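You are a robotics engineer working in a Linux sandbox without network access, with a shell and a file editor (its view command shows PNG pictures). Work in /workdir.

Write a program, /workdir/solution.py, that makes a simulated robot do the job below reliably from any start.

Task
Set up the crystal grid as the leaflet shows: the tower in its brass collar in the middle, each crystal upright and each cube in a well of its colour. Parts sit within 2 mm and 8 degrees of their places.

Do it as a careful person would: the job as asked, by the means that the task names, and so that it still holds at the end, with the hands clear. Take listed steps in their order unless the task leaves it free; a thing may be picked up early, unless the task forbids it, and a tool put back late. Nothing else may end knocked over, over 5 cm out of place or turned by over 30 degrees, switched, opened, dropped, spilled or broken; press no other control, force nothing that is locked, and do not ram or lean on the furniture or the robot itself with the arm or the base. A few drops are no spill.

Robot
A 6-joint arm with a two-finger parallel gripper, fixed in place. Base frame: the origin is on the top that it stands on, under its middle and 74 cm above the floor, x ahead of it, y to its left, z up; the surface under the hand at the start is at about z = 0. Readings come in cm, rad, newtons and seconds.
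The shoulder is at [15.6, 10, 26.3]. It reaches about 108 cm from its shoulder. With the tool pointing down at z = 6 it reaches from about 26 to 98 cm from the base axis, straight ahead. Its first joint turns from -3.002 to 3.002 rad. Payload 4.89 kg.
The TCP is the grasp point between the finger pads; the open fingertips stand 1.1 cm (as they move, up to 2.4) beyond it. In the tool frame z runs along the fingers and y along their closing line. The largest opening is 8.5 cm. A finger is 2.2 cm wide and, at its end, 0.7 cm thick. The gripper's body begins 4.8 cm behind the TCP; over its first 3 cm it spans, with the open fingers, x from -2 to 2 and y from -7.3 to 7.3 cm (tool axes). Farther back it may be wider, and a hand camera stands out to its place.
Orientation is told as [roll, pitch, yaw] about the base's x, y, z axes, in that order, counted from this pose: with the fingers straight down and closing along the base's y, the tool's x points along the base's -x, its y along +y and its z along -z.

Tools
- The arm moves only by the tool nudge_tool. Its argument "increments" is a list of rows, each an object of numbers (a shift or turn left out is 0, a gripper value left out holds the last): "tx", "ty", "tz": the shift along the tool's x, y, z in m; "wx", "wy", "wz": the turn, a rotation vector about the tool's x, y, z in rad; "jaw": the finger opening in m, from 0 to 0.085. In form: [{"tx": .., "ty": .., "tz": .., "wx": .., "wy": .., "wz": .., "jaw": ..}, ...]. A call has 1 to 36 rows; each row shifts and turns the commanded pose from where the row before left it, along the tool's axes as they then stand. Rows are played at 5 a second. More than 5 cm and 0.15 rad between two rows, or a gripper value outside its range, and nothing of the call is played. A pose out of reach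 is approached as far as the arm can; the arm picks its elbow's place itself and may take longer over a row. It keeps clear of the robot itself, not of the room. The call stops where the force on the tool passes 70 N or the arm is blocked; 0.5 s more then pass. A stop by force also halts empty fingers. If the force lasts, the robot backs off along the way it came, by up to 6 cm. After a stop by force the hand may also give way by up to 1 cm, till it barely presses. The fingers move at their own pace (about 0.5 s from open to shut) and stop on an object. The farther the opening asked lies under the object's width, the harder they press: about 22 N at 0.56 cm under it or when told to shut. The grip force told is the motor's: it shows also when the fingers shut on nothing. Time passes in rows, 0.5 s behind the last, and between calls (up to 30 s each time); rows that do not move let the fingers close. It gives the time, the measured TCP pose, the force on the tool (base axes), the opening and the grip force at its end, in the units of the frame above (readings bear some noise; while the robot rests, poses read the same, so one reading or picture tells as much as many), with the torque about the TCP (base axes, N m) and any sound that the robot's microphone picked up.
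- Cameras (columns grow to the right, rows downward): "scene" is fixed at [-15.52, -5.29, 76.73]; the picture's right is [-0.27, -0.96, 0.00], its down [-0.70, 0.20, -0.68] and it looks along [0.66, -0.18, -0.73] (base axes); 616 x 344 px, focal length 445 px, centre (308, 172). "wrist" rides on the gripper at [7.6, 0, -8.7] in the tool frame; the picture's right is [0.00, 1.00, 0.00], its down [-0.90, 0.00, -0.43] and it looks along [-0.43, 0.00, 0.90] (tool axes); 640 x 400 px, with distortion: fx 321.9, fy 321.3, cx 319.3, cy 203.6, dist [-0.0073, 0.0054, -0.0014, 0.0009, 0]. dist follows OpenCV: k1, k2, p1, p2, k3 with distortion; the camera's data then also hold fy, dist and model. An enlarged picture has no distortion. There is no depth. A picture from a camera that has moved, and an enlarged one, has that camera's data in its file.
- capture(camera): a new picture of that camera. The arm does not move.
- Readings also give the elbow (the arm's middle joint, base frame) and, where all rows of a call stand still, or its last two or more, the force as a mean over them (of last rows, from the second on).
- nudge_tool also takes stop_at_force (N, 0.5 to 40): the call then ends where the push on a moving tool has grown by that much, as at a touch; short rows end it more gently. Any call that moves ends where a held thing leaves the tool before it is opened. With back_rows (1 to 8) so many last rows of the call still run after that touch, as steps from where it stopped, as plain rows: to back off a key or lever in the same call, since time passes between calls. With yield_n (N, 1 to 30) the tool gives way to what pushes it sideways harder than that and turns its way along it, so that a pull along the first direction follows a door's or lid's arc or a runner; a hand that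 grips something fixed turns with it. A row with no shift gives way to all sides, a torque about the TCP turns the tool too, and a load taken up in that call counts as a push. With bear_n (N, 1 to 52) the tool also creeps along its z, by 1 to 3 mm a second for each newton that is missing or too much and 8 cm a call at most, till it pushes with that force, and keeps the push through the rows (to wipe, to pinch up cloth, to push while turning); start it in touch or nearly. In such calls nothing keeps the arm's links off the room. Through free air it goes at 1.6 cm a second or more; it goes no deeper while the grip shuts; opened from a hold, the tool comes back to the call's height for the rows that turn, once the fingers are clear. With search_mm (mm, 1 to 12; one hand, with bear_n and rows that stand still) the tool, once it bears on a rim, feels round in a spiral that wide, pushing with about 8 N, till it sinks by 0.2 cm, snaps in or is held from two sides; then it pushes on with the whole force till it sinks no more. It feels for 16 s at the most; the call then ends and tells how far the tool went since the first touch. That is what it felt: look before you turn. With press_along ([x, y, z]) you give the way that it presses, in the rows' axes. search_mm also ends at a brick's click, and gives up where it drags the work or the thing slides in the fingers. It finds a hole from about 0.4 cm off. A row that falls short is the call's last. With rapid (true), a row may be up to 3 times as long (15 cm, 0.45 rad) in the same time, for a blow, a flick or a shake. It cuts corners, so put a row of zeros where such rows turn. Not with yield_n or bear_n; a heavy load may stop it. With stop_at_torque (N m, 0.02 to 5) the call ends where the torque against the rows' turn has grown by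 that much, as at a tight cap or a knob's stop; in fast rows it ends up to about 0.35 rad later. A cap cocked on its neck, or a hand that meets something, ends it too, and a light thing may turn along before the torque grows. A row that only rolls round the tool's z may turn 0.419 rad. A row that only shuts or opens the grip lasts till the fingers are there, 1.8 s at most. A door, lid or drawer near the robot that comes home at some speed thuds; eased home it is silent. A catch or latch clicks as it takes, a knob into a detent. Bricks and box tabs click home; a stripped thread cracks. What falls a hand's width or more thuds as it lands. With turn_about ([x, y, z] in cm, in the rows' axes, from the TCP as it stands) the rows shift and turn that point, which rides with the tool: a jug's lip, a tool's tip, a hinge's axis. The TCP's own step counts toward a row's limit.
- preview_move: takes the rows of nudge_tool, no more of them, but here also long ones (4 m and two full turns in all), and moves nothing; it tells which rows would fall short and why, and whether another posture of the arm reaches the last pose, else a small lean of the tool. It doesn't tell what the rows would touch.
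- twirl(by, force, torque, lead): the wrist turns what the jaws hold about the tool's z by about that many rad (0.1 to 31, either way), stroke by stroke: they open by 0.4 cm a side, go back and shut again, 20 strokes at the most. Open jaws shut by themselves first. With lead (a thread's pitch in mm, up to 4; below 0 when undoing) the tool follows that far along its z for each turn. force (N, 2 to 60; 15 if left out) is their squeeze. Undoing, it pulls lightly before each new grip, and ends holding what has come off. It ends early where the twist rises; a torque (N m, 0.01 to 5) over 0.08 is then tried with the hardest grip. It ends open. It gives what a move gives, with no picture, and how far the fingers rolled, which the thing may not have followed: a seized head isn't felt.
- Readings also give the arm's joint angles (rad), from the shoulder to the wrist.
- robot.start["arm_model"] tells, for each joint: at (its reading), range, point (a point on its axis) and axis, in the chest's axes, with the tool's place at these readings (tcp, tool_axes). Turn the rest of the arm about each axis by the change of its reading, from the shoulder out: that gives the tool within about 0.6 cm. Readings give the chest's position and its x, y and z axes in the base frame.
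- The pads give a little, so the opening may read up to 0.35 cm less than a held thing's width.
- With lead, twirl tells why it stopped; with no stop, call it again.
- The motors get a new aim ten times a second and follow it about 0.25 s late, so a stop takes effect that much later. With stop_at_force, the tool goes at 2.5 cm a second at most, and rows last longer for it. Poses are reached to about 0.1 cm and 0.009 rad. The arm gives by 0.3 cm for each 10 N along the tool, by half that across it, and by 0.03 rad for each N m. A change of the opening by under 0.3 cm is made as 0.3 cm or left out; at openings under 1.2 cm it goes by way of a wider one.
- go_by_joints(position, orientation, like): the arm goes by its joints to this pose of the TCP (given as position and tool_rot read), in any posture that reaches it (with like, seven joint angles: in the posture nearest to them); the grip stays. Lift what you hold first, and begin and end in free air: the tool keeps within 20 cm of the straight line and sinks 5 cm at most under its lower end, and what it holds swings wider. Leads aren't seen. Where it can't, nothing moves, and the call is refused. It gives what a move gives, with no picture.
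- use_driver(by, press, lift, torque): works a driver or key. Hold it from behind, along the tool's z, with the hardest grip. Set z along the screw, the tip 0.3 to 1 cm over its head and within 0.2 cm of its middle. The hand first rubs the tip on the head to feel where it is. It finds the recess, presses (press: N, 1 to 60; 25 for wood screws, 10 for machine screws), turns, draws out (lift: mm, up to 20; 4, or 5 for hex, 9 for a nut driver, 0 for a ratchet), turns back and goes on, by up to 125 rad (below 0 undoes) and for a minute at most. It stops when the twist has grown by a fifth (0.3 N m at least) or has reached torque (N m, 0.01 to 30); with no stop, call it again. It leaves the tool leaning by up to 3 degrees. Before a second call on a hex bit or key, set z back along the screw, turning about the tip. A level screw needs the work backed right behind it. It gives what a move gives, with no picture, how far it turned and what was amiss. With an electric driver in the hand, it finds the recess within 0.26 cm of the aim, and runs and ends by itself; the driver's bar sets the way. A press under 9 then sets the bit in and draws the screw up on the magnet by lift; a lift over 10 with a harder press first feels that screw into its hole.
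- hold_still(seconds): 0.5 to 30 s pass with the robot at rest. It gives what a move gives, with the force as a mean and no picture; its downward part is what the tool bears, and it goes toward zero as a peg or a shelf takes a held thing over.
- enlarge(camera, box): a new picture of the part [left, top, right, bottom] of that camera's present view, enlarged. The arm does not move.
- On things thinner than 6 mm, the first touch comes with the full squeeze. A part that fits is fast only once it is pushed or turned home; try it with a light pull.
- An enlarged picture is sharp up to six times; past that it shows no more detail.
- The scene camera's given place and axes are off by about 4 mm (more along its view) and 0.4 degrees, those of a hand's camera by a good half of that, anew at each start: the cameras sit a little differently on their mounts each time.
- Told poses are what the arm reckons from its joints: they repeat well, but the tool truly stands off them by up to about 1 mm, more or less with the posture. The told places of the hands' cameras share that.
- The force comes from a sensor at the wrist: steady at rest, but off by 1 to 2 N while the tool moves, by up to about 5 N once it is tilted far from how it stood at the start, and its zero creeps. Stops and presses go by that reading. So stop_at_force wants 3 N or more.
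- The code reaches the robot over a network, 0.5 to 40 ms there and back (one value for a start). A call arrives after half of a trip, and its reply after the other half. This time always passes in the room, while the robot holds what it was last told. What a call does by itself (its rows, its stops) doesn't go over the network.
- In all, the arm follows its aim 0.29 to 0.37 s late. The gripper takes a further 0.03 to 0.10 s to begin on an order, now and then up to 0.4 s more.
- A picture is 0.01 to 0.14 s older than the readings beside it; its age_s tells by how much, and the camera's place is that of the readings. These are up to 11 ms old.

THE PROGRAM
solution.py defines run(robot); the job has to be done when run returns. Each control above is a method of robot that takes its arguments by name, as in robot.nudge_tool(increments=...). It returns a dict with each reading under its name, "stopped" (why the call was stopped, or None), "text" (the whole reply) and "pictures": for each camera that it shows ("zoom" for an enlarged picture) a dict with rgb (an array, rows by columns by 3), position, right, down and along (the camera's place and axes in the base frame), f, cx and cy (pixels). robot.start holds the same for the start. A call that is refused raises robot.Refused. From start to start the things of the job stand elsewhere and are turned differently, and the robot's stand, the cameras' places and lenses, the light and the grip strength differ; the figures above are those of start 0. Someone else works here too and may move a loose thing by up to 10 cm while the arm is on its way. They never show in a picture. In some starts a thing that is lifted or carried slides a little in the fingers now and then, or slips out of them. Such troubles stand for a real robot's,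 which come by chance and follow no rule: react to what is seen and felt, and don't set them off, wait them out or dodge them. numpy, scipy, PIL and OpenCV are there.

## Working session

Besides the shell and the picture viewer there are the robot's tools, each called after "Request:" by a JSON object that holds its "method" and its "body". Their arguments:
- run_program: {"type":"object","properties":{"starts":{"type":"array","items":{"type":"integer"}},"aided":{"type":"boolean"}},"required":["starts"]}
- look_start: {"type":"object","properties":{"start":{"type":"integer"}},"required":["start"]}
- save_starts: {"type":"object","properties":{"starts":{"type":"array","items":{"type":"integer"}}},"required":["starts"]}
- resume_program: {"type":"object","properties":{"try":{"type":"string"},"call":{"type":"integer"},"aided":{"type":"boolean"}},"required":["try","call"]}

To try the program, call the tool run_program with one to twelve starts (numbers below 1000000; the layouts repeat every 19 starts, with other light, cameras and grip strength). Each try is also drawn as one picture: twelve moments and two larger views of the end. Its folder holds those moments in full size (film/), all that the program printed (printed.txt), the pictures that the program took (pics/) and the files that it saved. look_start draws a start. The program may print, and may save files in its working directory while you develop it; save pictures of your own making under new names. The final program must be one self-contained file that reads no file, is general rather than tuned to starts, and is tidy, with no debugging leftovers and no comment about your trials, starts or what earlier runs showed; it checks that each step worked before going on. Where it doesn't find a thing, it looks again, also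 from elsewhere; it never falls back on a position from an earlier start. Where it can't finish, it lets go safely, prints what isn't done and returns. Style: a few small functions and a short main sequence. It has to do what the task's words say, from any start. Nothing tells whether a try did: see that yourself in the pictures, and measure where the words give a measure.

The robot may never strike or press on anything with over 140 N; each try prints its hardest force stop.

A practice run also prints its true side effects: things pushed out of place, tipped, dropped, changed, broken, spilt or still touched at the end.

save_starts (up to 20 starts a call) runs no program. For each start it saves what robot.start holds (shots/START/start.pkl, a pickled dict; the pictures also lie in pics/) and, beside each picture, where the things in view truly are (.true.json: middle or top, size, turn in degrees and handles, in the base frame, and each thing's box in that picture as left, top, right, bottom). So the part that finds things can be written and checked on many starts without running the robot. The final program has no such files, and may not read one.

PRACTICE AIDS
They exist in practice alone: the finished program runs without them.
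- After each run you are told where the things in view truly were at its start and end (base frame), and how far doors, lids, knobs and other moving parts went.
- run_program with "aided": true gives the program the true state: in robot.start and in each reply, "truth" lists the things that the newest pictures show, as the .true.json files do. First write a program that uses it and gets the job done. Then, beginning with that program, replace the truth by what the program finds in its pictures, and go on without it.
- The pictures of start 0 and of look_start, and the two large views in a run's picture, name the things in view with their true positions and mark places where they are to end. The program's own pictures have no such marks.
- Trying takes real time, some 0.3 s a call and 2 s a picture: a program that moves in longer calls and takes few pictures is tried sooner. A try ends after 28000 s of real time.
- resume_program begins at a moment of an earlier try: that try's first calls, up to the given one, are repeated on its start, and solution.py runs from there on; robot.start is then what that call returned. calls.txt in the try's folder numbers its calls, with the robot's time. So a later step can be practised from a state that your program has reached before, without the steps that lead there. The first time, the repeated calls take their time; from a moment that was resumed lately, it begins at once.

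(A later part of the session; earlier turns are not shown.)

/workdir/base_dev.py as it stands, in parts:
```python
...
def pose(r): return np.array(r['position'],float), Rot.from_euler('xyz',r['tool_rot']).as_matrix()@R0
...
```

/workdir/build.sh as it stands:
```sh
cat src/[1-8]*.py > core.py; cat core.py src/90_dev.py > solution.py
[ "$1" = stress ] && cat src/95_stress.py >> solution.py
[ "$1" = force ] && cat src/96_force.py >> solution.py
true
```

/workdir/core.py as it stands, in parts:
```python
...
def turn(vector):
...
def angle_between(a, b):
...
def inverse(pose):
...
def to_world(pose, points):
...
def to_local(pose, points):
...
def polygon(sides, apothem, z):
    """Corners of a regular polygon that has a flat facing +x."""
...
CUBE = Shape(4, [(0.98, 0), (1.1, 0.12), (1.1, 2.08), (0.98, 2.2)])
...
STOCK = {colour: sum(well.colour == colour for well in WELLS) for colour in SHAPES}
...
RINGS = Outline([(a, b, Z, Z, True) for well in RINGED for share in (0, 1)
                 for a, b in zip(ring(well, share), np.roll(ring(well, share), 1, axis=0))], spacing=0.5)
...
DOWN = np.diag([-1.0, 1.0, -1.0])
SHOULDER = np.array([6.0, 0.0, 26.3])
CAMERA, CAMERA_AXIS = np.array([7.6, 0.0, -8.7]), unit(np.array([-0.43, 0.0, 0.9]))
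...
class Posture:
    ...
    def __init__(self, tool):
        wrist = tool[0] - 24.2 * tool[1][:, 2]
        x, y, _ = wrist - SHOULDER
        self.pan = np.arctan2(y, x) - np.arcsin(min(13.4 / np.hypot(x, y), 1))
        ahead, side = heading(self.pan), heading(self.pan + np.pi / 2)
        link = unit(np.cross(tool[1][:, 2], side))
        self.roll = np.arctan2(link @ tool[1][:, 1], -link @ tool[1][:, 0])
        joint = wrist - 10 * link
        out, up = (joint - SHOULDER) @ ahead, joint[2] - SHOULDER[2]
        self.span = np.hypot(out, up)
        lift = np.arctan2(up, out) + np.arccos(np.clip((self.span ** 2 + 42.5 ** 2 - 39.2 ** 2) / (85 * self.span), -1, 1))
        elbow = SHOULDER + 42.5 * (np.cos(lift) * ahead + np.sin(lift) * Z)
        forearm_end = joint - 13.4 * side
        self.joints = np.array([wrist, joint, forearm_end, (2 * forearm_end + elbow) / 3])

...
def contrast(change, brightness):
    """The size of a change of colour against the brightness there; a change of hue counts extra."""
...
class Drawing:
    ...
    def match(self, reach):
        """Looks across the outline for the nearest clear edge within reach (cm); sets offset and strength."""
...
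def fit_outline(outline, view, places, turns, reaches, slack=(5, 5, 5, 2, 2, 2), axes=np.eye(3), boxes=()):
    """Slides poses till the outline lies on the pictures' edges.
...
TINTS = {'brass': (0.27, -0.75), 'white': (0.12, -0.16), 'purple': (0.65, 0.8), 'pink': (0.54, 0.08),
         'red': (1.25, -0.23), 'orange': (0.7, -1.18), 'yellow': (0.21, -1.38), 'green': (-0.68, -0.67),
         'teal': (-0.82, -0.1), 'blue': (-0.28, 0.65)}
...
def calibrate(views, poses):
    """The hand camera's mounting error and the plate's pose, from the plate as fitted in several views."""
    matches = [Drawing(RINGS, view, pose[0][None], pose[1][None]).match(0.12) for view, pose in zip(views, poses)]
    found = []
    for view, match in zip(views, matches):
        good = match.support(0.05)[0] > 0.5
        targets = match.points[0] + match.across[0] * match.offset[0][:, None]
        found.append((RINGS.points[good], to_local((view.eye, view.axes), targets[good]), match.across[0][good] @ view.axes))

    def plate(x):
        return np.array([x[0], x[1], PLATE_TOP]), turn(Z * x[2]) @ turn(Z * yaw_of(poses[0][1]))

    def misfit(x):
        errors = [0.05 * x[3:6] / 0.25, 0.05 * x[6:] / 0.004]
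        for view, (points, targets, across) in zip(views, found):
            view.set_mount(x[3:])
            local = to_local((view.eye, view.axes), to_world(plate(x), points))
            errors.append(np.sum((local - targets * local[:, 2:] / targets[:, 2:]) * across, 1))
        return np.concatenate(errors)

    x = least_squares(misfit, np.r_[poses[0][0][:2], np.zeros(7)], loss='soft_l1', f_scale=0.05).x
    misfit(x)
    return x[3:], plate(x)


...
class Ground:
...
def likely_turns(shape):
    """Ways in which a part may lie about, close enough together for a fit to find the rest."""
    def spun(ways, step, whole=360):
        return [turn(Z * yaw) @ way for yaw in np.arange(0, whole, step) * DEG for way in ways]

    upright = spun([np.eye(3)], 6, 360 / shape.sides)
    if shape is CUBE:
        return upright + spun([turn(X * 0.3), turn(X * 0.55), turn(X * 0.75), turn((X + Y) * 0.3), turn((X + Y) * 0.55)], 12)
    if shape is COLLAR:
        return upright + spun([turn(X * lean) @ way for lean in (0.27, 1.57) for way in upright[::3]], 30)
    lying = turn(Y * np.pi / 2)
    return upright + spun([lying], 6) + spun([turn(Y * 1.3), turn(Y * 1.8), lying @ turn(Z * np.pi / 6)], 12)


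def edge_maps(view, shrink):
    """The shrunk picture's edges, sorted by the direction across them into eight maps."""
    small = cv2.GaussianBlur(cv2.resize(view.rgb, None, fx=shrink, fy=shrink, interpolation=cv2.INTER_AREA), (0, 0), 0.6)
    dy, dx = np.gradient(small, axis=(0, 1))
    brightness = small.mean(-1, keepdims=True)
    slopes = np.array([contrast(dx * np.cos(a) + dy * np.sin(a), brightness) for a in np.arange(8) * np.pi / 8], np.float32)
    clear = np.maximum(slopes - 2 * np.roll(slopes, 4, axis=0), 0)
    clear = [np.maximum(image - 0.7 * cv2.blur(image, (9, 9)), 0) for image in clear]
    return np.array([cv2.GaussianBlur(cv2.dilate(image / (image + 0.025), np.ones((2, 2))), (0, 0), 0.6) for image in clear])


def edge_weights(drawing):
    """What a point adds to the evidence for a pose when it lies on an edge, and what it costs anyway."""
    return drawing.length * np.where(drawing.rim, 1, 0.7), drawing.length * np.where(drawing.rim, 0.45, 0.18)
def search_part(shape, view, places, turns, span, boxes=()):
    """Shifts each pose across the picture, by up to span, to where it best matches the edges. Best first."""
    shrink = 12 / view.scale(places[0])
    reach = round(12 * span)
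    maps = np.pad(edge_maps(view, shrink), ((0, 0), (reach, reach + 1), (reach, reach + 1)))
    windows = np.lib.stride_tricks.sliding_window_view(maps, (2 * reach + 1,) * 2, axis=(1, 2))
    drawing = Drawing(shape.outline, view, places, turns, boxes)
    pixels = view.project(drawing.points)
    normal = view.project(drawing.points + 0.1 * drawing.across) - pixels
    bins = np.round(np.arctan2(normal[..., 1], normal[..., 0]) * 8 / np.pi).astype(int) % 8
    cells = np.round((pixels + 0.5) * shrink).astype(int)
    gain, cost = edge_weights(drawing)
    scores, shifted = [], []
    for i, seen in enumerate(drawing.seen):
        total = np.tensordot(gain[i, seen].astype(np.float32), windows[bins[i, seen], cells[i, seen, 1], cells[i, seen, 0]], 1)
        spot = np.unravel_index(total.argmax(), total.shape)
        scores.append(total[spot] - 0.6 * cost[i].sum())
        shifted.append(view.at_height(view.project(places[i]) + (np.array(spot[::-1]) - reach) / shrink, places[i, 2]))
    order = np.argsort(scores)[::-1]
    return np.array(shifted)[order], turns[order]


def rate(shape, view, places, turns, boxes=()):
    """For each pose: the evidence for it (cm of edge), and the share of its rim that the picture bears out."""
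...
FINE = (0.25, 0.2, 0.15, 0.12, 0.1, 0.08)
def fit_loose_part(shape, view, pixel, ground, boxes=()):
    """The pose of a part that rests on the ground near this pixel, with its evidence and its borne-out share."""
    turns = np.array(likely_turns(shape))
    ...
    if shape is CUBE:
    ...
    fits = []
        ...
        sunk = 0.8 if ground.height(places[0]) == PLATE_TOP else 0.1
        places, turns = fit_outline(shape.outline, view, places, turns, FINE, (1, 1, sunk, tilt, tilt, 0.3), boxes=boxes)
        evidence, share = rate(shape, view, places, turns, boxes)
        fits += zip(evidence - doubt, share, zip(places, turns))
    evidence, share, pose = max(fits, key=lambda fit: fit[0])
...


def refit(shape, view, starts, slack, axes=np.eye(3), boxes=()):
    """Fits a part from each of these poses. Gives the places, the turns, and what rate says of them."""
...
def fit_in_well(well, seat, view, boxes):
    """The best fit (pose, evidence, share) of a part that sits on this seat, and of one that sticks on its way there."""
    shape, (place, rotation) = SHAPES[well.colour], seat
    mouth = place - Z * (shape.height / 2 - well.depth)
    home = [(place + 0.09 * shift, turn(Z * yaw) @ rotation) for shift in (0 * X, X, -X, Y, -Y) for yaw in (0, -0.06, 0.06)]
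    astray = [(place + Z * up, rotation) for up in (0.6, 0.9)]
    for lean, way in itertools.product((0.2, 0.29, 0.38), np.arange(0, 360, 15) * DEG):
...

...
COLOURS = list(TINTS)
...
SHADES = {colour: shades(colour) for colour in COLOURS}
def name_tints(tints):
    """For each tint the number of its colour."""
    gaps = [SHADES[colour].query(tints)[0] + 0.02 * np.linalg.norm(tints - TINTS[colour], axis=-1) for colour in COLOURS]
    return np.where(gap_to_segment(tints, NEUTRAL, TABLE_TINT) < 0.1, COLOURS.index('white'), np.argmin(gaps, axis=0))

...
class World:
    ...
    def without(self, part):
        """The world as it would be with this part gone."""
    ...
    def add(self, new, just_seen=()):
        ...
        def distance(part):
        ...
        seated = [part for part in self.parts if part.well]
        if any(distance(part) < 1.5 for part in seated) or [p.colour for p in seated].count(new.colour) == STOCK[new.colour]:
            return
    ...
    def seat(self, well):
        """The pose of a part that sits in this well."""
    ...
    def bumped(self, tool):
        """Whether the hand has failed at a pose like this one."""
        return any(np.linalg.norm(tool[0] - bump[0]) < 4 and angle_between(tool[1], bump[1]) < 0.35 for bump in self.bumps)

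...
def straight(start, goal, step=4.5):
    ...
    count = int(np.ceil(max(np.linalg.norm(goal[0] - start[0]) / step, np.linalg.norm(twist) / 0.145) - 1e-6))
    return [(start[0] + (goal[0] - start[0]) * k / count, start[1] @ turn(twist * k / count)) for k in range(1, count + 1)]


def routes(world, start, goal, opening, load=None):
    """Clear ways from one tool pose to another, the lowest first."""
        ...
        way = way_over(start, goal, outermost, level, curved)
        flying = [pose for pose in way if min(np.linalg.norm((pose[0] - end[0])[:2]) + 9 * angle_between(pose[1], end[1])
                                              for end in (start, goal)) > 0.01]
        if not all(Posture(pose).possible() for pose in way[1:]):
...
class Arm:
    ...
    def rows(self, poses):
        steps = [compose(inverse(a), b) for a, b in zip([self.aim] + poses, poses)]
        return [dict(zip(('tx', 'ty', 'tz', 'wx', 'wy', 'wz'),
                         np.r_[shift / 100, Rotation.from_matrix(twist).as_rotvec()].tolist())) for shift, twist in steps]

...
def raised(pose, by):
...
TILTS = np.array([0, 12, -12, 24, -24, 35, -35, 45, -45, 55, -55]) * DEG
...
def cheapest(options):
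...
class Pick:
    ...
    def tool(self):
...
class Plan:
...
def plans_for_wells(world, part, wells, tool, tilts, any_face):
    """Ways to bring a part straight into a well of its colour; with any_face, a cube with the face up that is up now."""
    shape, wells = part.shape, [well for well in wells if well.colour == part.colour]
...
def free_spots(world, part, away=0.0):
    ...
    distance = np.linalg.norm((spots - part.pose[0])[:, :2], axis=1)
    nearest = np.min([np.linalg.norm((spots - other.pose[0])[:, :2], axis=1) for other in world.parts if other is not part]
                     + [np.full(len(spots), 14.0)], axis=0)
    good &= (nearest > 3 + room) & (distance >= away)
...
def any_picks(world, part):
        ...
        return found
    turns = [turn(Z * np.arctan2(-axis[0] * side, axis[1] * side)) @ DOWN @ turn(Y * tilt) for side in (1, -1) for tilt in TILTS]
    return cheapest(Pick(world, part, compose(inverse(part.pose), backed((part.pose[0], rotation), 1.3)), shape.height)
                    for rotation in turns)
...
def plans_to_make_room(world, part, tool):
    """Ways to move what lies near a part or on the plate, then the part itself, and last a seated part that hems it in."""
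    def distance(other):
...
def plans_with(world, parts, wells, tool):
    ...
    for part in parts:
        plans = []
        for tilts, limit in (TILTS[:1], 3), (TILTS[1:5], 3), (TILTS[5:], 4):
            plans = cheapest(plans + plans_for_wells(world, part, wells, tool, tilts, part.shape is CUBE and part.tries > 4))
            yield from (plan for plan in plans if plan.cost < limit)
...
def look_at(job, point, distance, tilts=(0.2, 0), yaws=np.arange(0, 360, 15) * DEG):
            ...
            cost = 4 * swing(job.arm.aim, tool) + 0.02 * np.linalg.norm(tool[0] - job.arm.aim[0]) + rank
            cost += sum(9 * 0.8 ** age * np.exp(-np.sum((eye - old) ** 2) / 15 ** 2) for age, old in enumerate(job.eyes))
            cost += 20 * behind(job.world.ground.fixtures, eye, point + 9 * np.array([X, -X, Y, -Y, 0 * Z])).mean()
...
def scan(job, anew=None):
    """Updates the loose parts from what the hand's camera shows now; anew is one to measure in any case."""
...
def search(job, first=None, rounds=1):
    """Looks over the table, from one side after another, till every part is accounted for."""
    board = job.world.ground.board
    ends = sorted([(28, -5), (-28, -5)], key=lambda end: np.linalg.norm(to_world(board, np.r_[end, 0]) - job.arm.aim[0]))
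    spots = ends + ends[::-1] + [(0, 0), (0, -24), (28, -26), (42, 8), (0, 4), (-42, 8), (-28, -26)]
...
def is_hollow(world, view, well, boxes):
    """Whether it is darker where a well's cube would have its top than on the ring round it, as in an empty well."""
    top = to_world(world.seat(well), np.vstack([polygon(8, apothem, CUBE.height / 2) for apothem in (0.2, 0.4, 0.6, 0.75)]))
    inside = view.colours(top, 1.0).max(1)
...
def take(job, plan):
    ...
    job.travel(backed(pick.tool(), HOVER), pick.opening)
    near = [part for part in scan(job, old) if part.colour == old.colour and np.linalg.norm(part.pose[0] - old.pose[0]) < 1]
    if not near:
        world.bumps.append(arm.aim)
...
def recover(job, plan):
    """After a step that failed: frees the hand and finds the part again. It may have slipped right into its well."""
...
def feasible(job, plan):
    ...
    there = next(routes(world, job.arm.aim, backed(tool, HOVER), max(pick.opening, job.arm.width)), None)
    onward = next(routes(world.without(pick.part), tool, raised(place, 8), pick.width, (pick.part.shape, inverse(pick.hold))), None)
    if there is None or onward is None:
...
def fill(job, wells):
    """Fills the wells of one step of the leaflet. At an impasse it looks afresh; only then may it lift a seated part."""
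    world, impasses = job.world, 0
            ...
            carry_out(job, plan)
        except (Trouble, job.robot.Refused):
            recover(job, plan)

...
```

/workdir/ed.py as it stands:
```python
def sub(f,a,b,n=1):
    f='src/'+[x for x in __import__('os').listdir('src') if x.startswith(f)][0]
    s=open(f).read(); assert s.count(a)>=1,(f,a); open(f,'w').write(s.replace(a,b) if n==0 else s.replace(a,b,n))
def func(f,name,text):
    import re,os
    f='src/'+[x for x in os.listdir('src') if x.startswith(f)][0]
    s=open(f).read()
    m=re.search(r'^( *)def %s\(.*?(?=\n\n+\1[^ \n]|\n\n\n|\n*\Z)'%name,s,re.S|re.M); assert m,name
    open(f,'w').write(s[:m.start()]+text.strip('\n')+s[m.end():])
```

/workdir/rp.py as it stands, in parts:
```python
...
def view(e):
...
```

```bash
cd /workdir && cat > e2.py <<'E'
from ed import *
sub('15', "        lift = np.arctan2(up, out) + np.arccos(np.clip((self.span ** 2 + 42.5 ** 2 - 39.2 ** 2) / (85 * self.span), -1, 1))\n        elbow = SHOULDER + 42.5 * (",
    "        bend = np.arccos(np.clip((self.span ** 2 + UPPER_ARM ** 2 - FOREARM ** 2) / (2 * UPPER_ARM * self.span), -1, 1))\n        lift = np.arctan2(up, out) + bend\n        elbow = SHOULDER + UPPER_ARM * (")
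sub('15', "SHOULDER = np.array([6.0, 0.0, 26.3])", "SHOULDER, UPPER_ARM, FOREARM = np.array([6.0, 0.0, 26.3]), 42.5, 39.2")
sub('30', "        found.append((RINGS.points[good], to_local((view.eye, view.axes), targets[good]), match.across[0][good] @ view.axes))",
    "        targets, across = to_local((view.eye, view.axes), targets), match.across[0] @ view.axes\n        found.append((RINGS.points[good], targets[good], across[good]))")
sub('40', "        return upright + spun([turn(X * 0.3), turn(X * 0.55), turn(X * 0.75), turn((X + Y) * 0.3), turn((X + Y) * 0.55)], 12)",
    "        leans = X * 0.3, X * 0.55, X * 0.75, (X + Y) * 0.3, (X + Y) * 0.55\n        return upright + spun([turn(lean) for lean in leans], 12)")
func('40', 'edge_maps', '''
def edge_maps(view, shrink):
    """The shrunk picture's edges, sorted by the direction across them into eight maps."""
    small = cv2.resize(view.rgb, None, fx=shrink, fy=shrink, interpolation=cv2.INTER_AREA)
    small = cv2.GaussianBlur(small, (0, 0), 0.6)
    dy, dx = np.gradient(small, axis=(0, 1))
    brightness = small.mean(-1, keepdims=True)
    slopes = np.float32([contrast(dx * np.cos(a) + dy * np.sin(a), brightness) for a in np.arange(8) * np.pi / 8])
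    clear = np.maximum(slopes - 2 * np.roll(slopes, 4, axis=0), 0)
    clear = [np.maximum(image - 0.7 * cv2.blur(image, (9, 9)), 0) for image in clear]
    wide = [cv2.dilate(image / (image + 0.025), np.ones((2, 2))) for image in clear]
    return np.array([cv2.GaussianBlur(image, (0, 0), 0.6) for image in wide])
''')
sub('40', "        total = np.tensordot(gain[i, seen].astype(np.float32), windows[bins[i, seen], cells[i, seen, 1], cells[i, seen, 0]], 1)",
    "        columns, rows = cells[i, seen].T\n        total = np.tensordot(gain[i, seen].astype(np.float32), windows[bins[i, seen], rows, columns], 1)")
sub('40', "        places, turns = fit_outline(shape.outline, view, places, turns, FINE, (1, 1, sunk, tilt, tilt, 0.3), boxes=boxes)\n        evidence, share = rate(shape, view, places, turns, boxes)\n",
    "        slack = 1, 1, sunk, tilt, tilt, 0.3\n        places, turns, evidence, share = refit(shape, view, zip(places, turns), slack, boxes=boxes)\n")
sub('40', '"""The best fit (pose, evidence, share) of a part that sits on this seat, and of one that sticks on its way there."""',
    '"""The best fits (pose, evidence, share) of a part that sits on this seat and of one that sticks above it."""')
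sub('40', "    home = [(place + 0.09 * shift, turn(Z * yaw) @ rotation) for shift in (0 * X, X, -X, Y, -Y) for yaw in (0, -0.06, 0.06)]",
    "    home = [(place + 0.09 * shift, turn(Z * yaw) @ rotation)\n            for shift in (0 * X, X, -X, Y, -Y) for yaw in (0, -0.06, 0.06)]")
sub('40', "    gaps = [SHADES[colour].query(tints)[0] + 0.02 * np.linalg.norm(tints - TINTS[colour], axis=-1) for colour in COLOURS]",
    "    gaps = [SHADES[colour].query(tints)[0] + 0.02 * np.linalg.norm(tints - TINTS[colour], axis=-1)\n            for colour in COLOURS]")
sub('50', "        if any(distance(part) < 1.5 for part in seated) or [p.colour for p in seated].count(new.colour) == STOCK[new.colour]:",
    "        all_seated = sum(part.colour == new.colour for part in seated) == STOCK[new.colour]\n        if all_seated or any(distance(part) < 1.5 for part in seated):")
sub('50', "        return any(np.linalg.norm(tool[0] - bump[0]) < 4 and angle_between(tool[1], bump[1]) < 0.35 for bump in self.bumps)",
    "        return any(np.linalg.norm(tool[0] - place) < 4 and angle_between(tool[1], rotation) < 0.35\n                   for place, rotation in self.bumps)")
sub('50', "    return [(start[0] + (goal[0] - start[0]) * k / count, start[1] @ turn(twist * k / count)) for k in range(1, count + 1)]",
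    "    return [(start[0] + (goal[0] - start[0]) * k / count, start[1] @ turn(twist * k / count))\n            for k in range(1, count + 1)]")
sub('50', """        flying = [pose for pose in way if min(np.linalg.norm((pose[0] - end[0])[:2]) + 9 * angle_between(pose[1], end[1])
                                              for end in (start, goal)) > 0.01]""",
    "        flying = [pose for pose in way if not (is_over(pose, start) or is_over(pose, goal))]")
sub('50', "def routes(world,", '''def is_over(pose, other):
    """Whether two poses differ in height alone."""
    return np.linalg.norm((pose[0] - other[0])[:2]) + 9 * angle_between(pose[1], other[1]) <= 0.01


def routes(world,''')
sub('60', """        return [dict(zip(('tx', 'ty', 'tz', 'wx', 'wy', 'wz'),
                         np.r_[shift / 100, Rotation.from_matrix(twist).as_rotvec()].tolist())) for shift, twist in steps]""",
    """        rows = [np.r_[shift / 100, Rotation.from_matrix(twist).as_rotvec()] for shift, twist in steps]
        return [dict(zip(('tx', 'ty', 'tz', 'wx', 'wy', 'wz'), row.tolist())) for row in rows]""")
sub('70', '"""Ways to bring a part straight into a well of its colour; with any_face, a cube with the face up that is up now."""',
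    '"""Ways to bring a part straight into a well of its colour; with any_face, a cube keeps the face up that is up."""')
sub('70', """    nearest = np.min([np.linalg.norm((spots - other.pose[0])[:, :2], axis=1) for other in world.parts if other is not part]
                     + [np.full(len(spots), 14.0)], axis=0)""",
    """    others = np.reshape([other.pose[0][:2] for other in world.parts if other is not part], (-1, 1, 2))
    nearest = np.linalg.norm(spots[:, :2] - others, axis=2).min(0, initial=14)""")
sub('70', "    turns = [turn(Z * np.arctan2(-axis[0] * side, axis[1] * side)) @ DOWN @ turn(Y * tilt) for side in (1, -1) for tilt in TILTS]",
    "    turns = [turn(Z * np.arctan2(-axis[0] * side, axis[1] * side)) @ DOWN @ turn(Y * tilt)\n             for side in (1, -1) for tilt in TILTS]")
sub('70', '"""Ways to move what lies near a part or on the plate, then the part itself, and last a seated part that hems it in."""',
    '"""Ways to move what lies near a part or on the plate, then the part, and last a seated part that hems it in."""')
sub('70', """        plans = []
        for tilts, limit in (TILTS[:1], 3), (TILTS[1:5], 3), (TILTS[5:], 4):
            plans = cheapest(plans + plans_for_wells(world, part, wells, tool, tilts, part.shape is CUBE and part.tries > 4))""",
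    """        plans, any_face = [], part.shape is CUBE and part.tries > 4
        for tilts, limit in (TILTS[:1], 3), (TILTS[1:5], 3), (TILTS[5:], 4):
            plans = cheapest(plans + plans_for_wells(world, part, wells, tool, tilts, any_face))""")
sub('80', "            cost += sum(9 * 0.8 ** age * np.exp(-np.sum((eye - old) ** 2) / 15 ** 2) for age, old in enumerate(job.eyes))",
    "            cost += sum(9 * 0.8 ** age * np.exp(-np.sum((eye - old) ** 2) / 225) for age, old in enumerate(job.eyes))")
sub('80', "    board = job.world.ground.board\n    ends = sorted([(28, -5), (-28, -5)], key=lambda end: np.linalg.norm(to_world(board, np.r_[end, 0]) - job.arm.aim[0]))",
    "    board = job.world.ground.board\n    ends = [(28, -5), (-28, -5)][::1 if to_local(board, job.arm.aim[0])[0] >= 0 else -1]")
sub('80', "    top = to_world(world.seat(well), np.vstack([polygon(8, apothem, CUBE.height / 2) for apothem in (0.2, 0.4, 0.6, 0.75)]))",
    "    spots = np.vstack([polygon(8, apothem, CUBE.height / 2) for apothem in (0.2, 0.4, 0.6, 0.75)])\n    top = to_world(world.seat(well), spots)")
sub('80', "    near = [part for part in scan(job, old) if part.colour == old.colour and np.linalg.norm(part.pose[0] - old.pose[0]) < 1]",
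    "    near = [part for part in scan(job, old)\n            if part.colour == old.colour and np.linalg.norm(part.pose[0] - old.pose[0]) < 1]")
sub('80', "    onward = next(routes(world.without(pick.part), tool, raised(place, 8), pick.width, (pick.part.shape, inverse(pick.hold))), None)",
    "    load = pick.part.shape, inverse(pick.hold)\n    onward = next(routes(world.without(pick.part), tool, raised(place, 8), pick.width, load), None)")
sub('80', '"""Fills the wells of one step of the leaflet. At an impasse it looks afresh; only then may it lift a seated part."""',
    '"""Fills the wells of one step of the leaflet. At an impasse it looks afresh before it lifts a seated part."""')
sub('80', "        except (Trouble, job.robot.Refused):\n            recover(job, plan)",
    "        except (Trouble, job.robot.Refused) as trouble:\n            print(f'Looking again for the {plan.pick.part.colour} part: {trouble}.')\n            recover(job, plan)")
E
python e2.py && sh build.sh && awk 'length>120' core.py; diff good_027.py core.py | head -220; python -c "import core"
```

```text
153c153
< SHOULDER = np.array([6.0, 0.0, 26.3])
---
> SHOULDER, UPPER_ARM, FOREARM = np.array([6.0, 0.0, 26.3]), 42.5, 39.2
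215,216c215,217
<         lift = np.arctan2(up, out) + np.arccos(np.clip((self.span ** 2 + 42.5 ** 2 - 39.2 ** 2) / (85 * self.span), -1, 1))
<         elbow = SHOULDER + 42.5 * (np.cos(lift) * ahead + np.sin(lift) * Z)
---
>         bend = np.arccos(np.clip((self.span ** 2 + UPPER_ARM ** 2 - FOREARM ** 2) / (2 * UPPER_ARM * self.span), -1, 1))
>         lift = np.arctan2(up, out) + bend
>         elbow = SHOULDER + UPPER_ARM * (np.cos(lift) * ahead + np.sin(lift) * Z)
414c415,416
<         found.append((RINGS.points[good], to_local((view.eye, view.axes), targets[good]), match.across[0][good] @ view.axes))
---
>         targets, across = to_local((view.eye, view.axes), targets), match.across[0] @ view.axes
>         found.append((RINGS.points[good], targets[good], across[good]))
490c492,493
<         return upright + spun([turn(X * 0.3), turn(X * 0.55), turn(X * 0.75), turn((X + Y) * 0.3), turn((X + Y) * 0.55)], 12)
---
>         leans = X * 0.3, X * 0.55, X * 0.75, (X + Y) * 0.3, (X + Y) * 0.55
>         return upright + spun([turn(lean) for lean in leans], 12)
499c502,503
<     small = cv2.GaussianBlur(cv2.resize(view.rgb, None, fx=shrink, fy=shrink, interpolation=cv2.INTER_AREA), (0, 0), 0.6)
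---
>     small = cv2.resize(view.rgb, None, fx=shrink, fy=shrink, interpolation=cv2.INTER_AREA)
>     small = cv2.GaussianBlur(small, (0, 0), 0.6)
502c506
<     slopes = np.array([contrast(dx * np.cos(a) + dy * np.sin(a), brightness) for a in np.arange(8) * np.pi / 8], np.float32)
---
>     slopes = np.float32([contrast(dx * np.cos(a) + dy * np.sin(a), brightness) for a in np.arange(8) * np.pi / 8])
505c509,510
<     return np.array([cv2.GaussianBlur(cv2.dilate(image / (image + 0.025), np.ones((2, 2))), (0, 0), 0.6) for image in clear])
---
>     wide = [cv2.dilate(image / (image + 0.025), np.ones((2, 2))) for image in clear]
>     return np.array([cv2.GaussianBlur(image, (0, 0), 0.6) for image in wide])
527c532,533
<         total = np.tensordot(gain[i, seen].astype(np.float32), windows[bins[i, seen], cells[i, seen, 1], cells[i, seen, 0]], 1)
---
>         columns, rows = cells[i, seen].T
>         total = np.tensordot(gain[i, seen].astype(np.float32), windows[bins[i, seen], rows, columns], 1)
566,567c572,573
<         places, turns = fit_outline(shape.outline, view, places, turns, FINE, (1, 1, sunk, tilt, tilt, 0.3), boxes=boxes)
<         evidence, share = rate(shape, view, places, turns, boxes)
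---
>         slack = 1, 1, sunk, tilt, tilt, 0.3
>         places, turns, evidence, share = refit(shape, view, zip(places, turns), slack, boxes=boxes)
580c586
<     """The best fit (pose, evidence, share) of a part that sits on this seat, and of one that sticks on its way there."""
---
>     """The best fits (pose, evidence, share) of a part that sits on this seat and of one that sticks above it."""
583c589,590
<     home = [(place + 0.09 * shift, turn(Z * yaw) @ rotation) for shift in (0 * X, X, -X, Y, -Y) for yaw in (0, -0.06, 0.06)]
---
>     home = [(place + 0.09 * shift, turn(Z * yaw) @ rotation)
>             for shift in (0 * X, X, -X, Y, -Y) for yaw in (0, -0.06, 0.06)]
625c632,633
<     gaps = [SHADES[colour].query(tints)[0] + 0.02 * np.linalg.norm(tints - TINTS[colour], axis=-1) for colour in COLOURS]
---
>     gaps = [SHADES[colour].query(tints)[0] + 0.02 * np.linalg.norm(tints - TINTS[colour], axis=-1)
>             for colour in COLOURS]
761c769,770
<         if any(distance(part) < 1.5 for part in seated) or [p.colour for p in seated].count(new.colour) == STOCK[new.colour]:
---
>         all_seated = sum(part.colour == new.colour for part in seated) == STOCK[new.colour]
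>         if all_seated or any(distance(part) < 1.5 for part in seated):
827c836,837
<         return any(np.linalg.norm(tool[0] - bump[0]) < 4 and angle_between(tool[1], bump[1]) < 0.35 for bump in self.bumps)
---
>         return any(np.linalg.norm(tool[0] - place) < 4 and angle_between(tool[1], rotation) < 0.35
>                    for place, rotation in self.bumps)
865c875,881
<     return [(start[0] + (goal[0] - start[0]) * k / count, start[1] @ turn(twist * k / count)) for k in range(1, count + 1)]
---
>     return [(start[0] + (goal[0] - start[0]) * k / count, start[1] @ turn(twist * k / count))
>             for k in range(1, count + 1)]
> 
> 
> def is_over(pose, other):
>     """Whether two poses differ in height alone."""
>     return np.linalg.norm((pose[0] - other[0])[:2]) + 9 * angle_between(pose[1], other[1]) <= 0.01
876,877c892
<         flying = [pose for pose in way if min(np.linalg.norm((pose[0] - end[0])[:2]) + 9 * angle_between(pose[1], end[1])
<                                               for end in (start, goal)) > 0.01]
---
>         flying = [pose for pose in way if not (is_over(pose, start) or is_over(pose, goal))]
907,908c922,923
<         return [dict(zip(('tx', 'ty', 'tz', 'wx', 'wy', 'wz'),
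<                          np.r_[shift / 100, Rotation.from_matrix(twist).as_rotvec()].tolist())) for shift, twist in steps]
---
>         rows = [np.r_[shift / 100, Rotation.from_matrix(twist).as_rotvec()] for shift, twist in steps]
>         return [dict(zip(('tx', 'ty', 'tz', 'wx', 'wy', 'wz'), row.tolist())) for row in rows]
1067c1082
<     """Ways to bring a part straight into a well of its colour; with any_face, a cube with the face up that is up now."""
---
>     """Ways to bring a part straight into a well of its colour; with any_face, a cube keeps the face up that is up."""
1087,1088c1102,1103
<     nearest = np.min([np.linalg.norm((spots - other.pose[0])[:, :2], axis=1) for other in world.parts if other is not part]
<                      + [np.full(len(spots), 14.0)], axis=0)
---
>     others = np.reshape([other.pose[0][:2] for other in world.parts if other is not part], (-1, 1, 2))
>     nearest = np.linalg.norm(spots[:, :2] - others, axis=2).min(0, initial=14)
1128c1143,1144
<     turns = [turn(Z * np.arctan2(-axis[0] * side, axis[1] * side)) @ DOWN @ turn(Y * tilt) for side in (1, -1) for tilt in TILTS]
---
>     turns = [turn(Z * np.arctan2(-axis[0] * side, axis[1] * side)) @ DOWN @ turn(Y * tilt)
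>              for side in (1, -1) for tilt in TILTS]
1142c1158
<     """Ways to move what lies near a part or on the plate, then the part itself, and last a seated part that hems it in."""
---
>     """Ways to move what lies near a part or on the plate, then the part, and last a seated part that hems it in."""
1163c1179
<         plans = []
---
>         plans, any_face = [], part.shape is CUBE and part.tries > 4
1165c1181
<             plans = cheapest(plans + plans_for_wells(world, part, wells, tool, tilts, part.shape is CUBE and part.tries > 4))
---
>             plans = cheapest(plans + plans_for_wells(world, part, wells, tool, tilts, any_face))
1248c1264
<             cost += sum(9 * 0.8 ** age * np.exp(-np.sum((eye - old) ** 2) / 15 ** 2) for age, old in enumerate(job.eyes))
---
>             cost += sum(9 * 0.8 ** age * np.exp(-np.sum((eye - old) ** 2) / 225) for age, old in enumerate(job.eyes))
1314c1330
<     ends = sorted([(28, -5), (-28, -5)], key=lambda end: np.linalg.norm(to_world(board, np.r_[end, 0]) - job.arm.aim[0]))
---
>     ends = [(28, -5), (-28, -5)][::1 if to_local(board, job.arm.aim[0])[0] >= 0 else -1]
1384c1400,1401
<     top = to_world(world.seat(well), np.vstack([polygon(8, apothem, CUBE.height / 2) for apothem in (0.2, 0.4, 0.6, 0.75)]))
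---
>     spots = np.vstack([polygon(8, apothem, CUBE.height / 2) for apothem in (0.2, 0.4, 0.6, 0.75)])
>     top = to_world(world.seat(well), spots)
1448c1465,1466
<     near = [part for part in scan(job, old) if part.colour == old.colour and np.linalg.norm(part.pose[0] - old.pose[0]) < 1]
---
>     near = [part for part in scan(job, old)
>             if part.colour == old.colour and np.linalg.norm(part.pose[0] - old.pose[0]) < 1]
1611c1629,1630
<     onward = next(routes(world.without(pick.part), tool, raised(place, 8), pick.width, (pick.part.shape, inverse(pick.hold))), None)
---
>     load = pick.part.shape, inverse(pick.hold)
>     onward = next(routes(world.without(pick.part), tool, raised(place, 8), pick.width, load), None)
1618c1637
<     """Fills the wells of one step of the leaflet. At an impasse it looks afresh; only then may it lift a seated part."""
---
>     """Fills the wells of one step of the leaflet. At an impasse it looks afresh before it lifts a seated part."""
1633c1652,1653
<         except (Trouble, job.robot.Refused):
---
>         except (Trouble, job.robot.Refused) as trouble:
>             print(f'Looking again for the {plan.pick.part.colour} part: {trouble}.')
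```

```bash
cd /workdir && sh build.sh && cp core.py solution.py && python -c "import solution" && wc -l solution.py
```

```text
1676 solution.py
```

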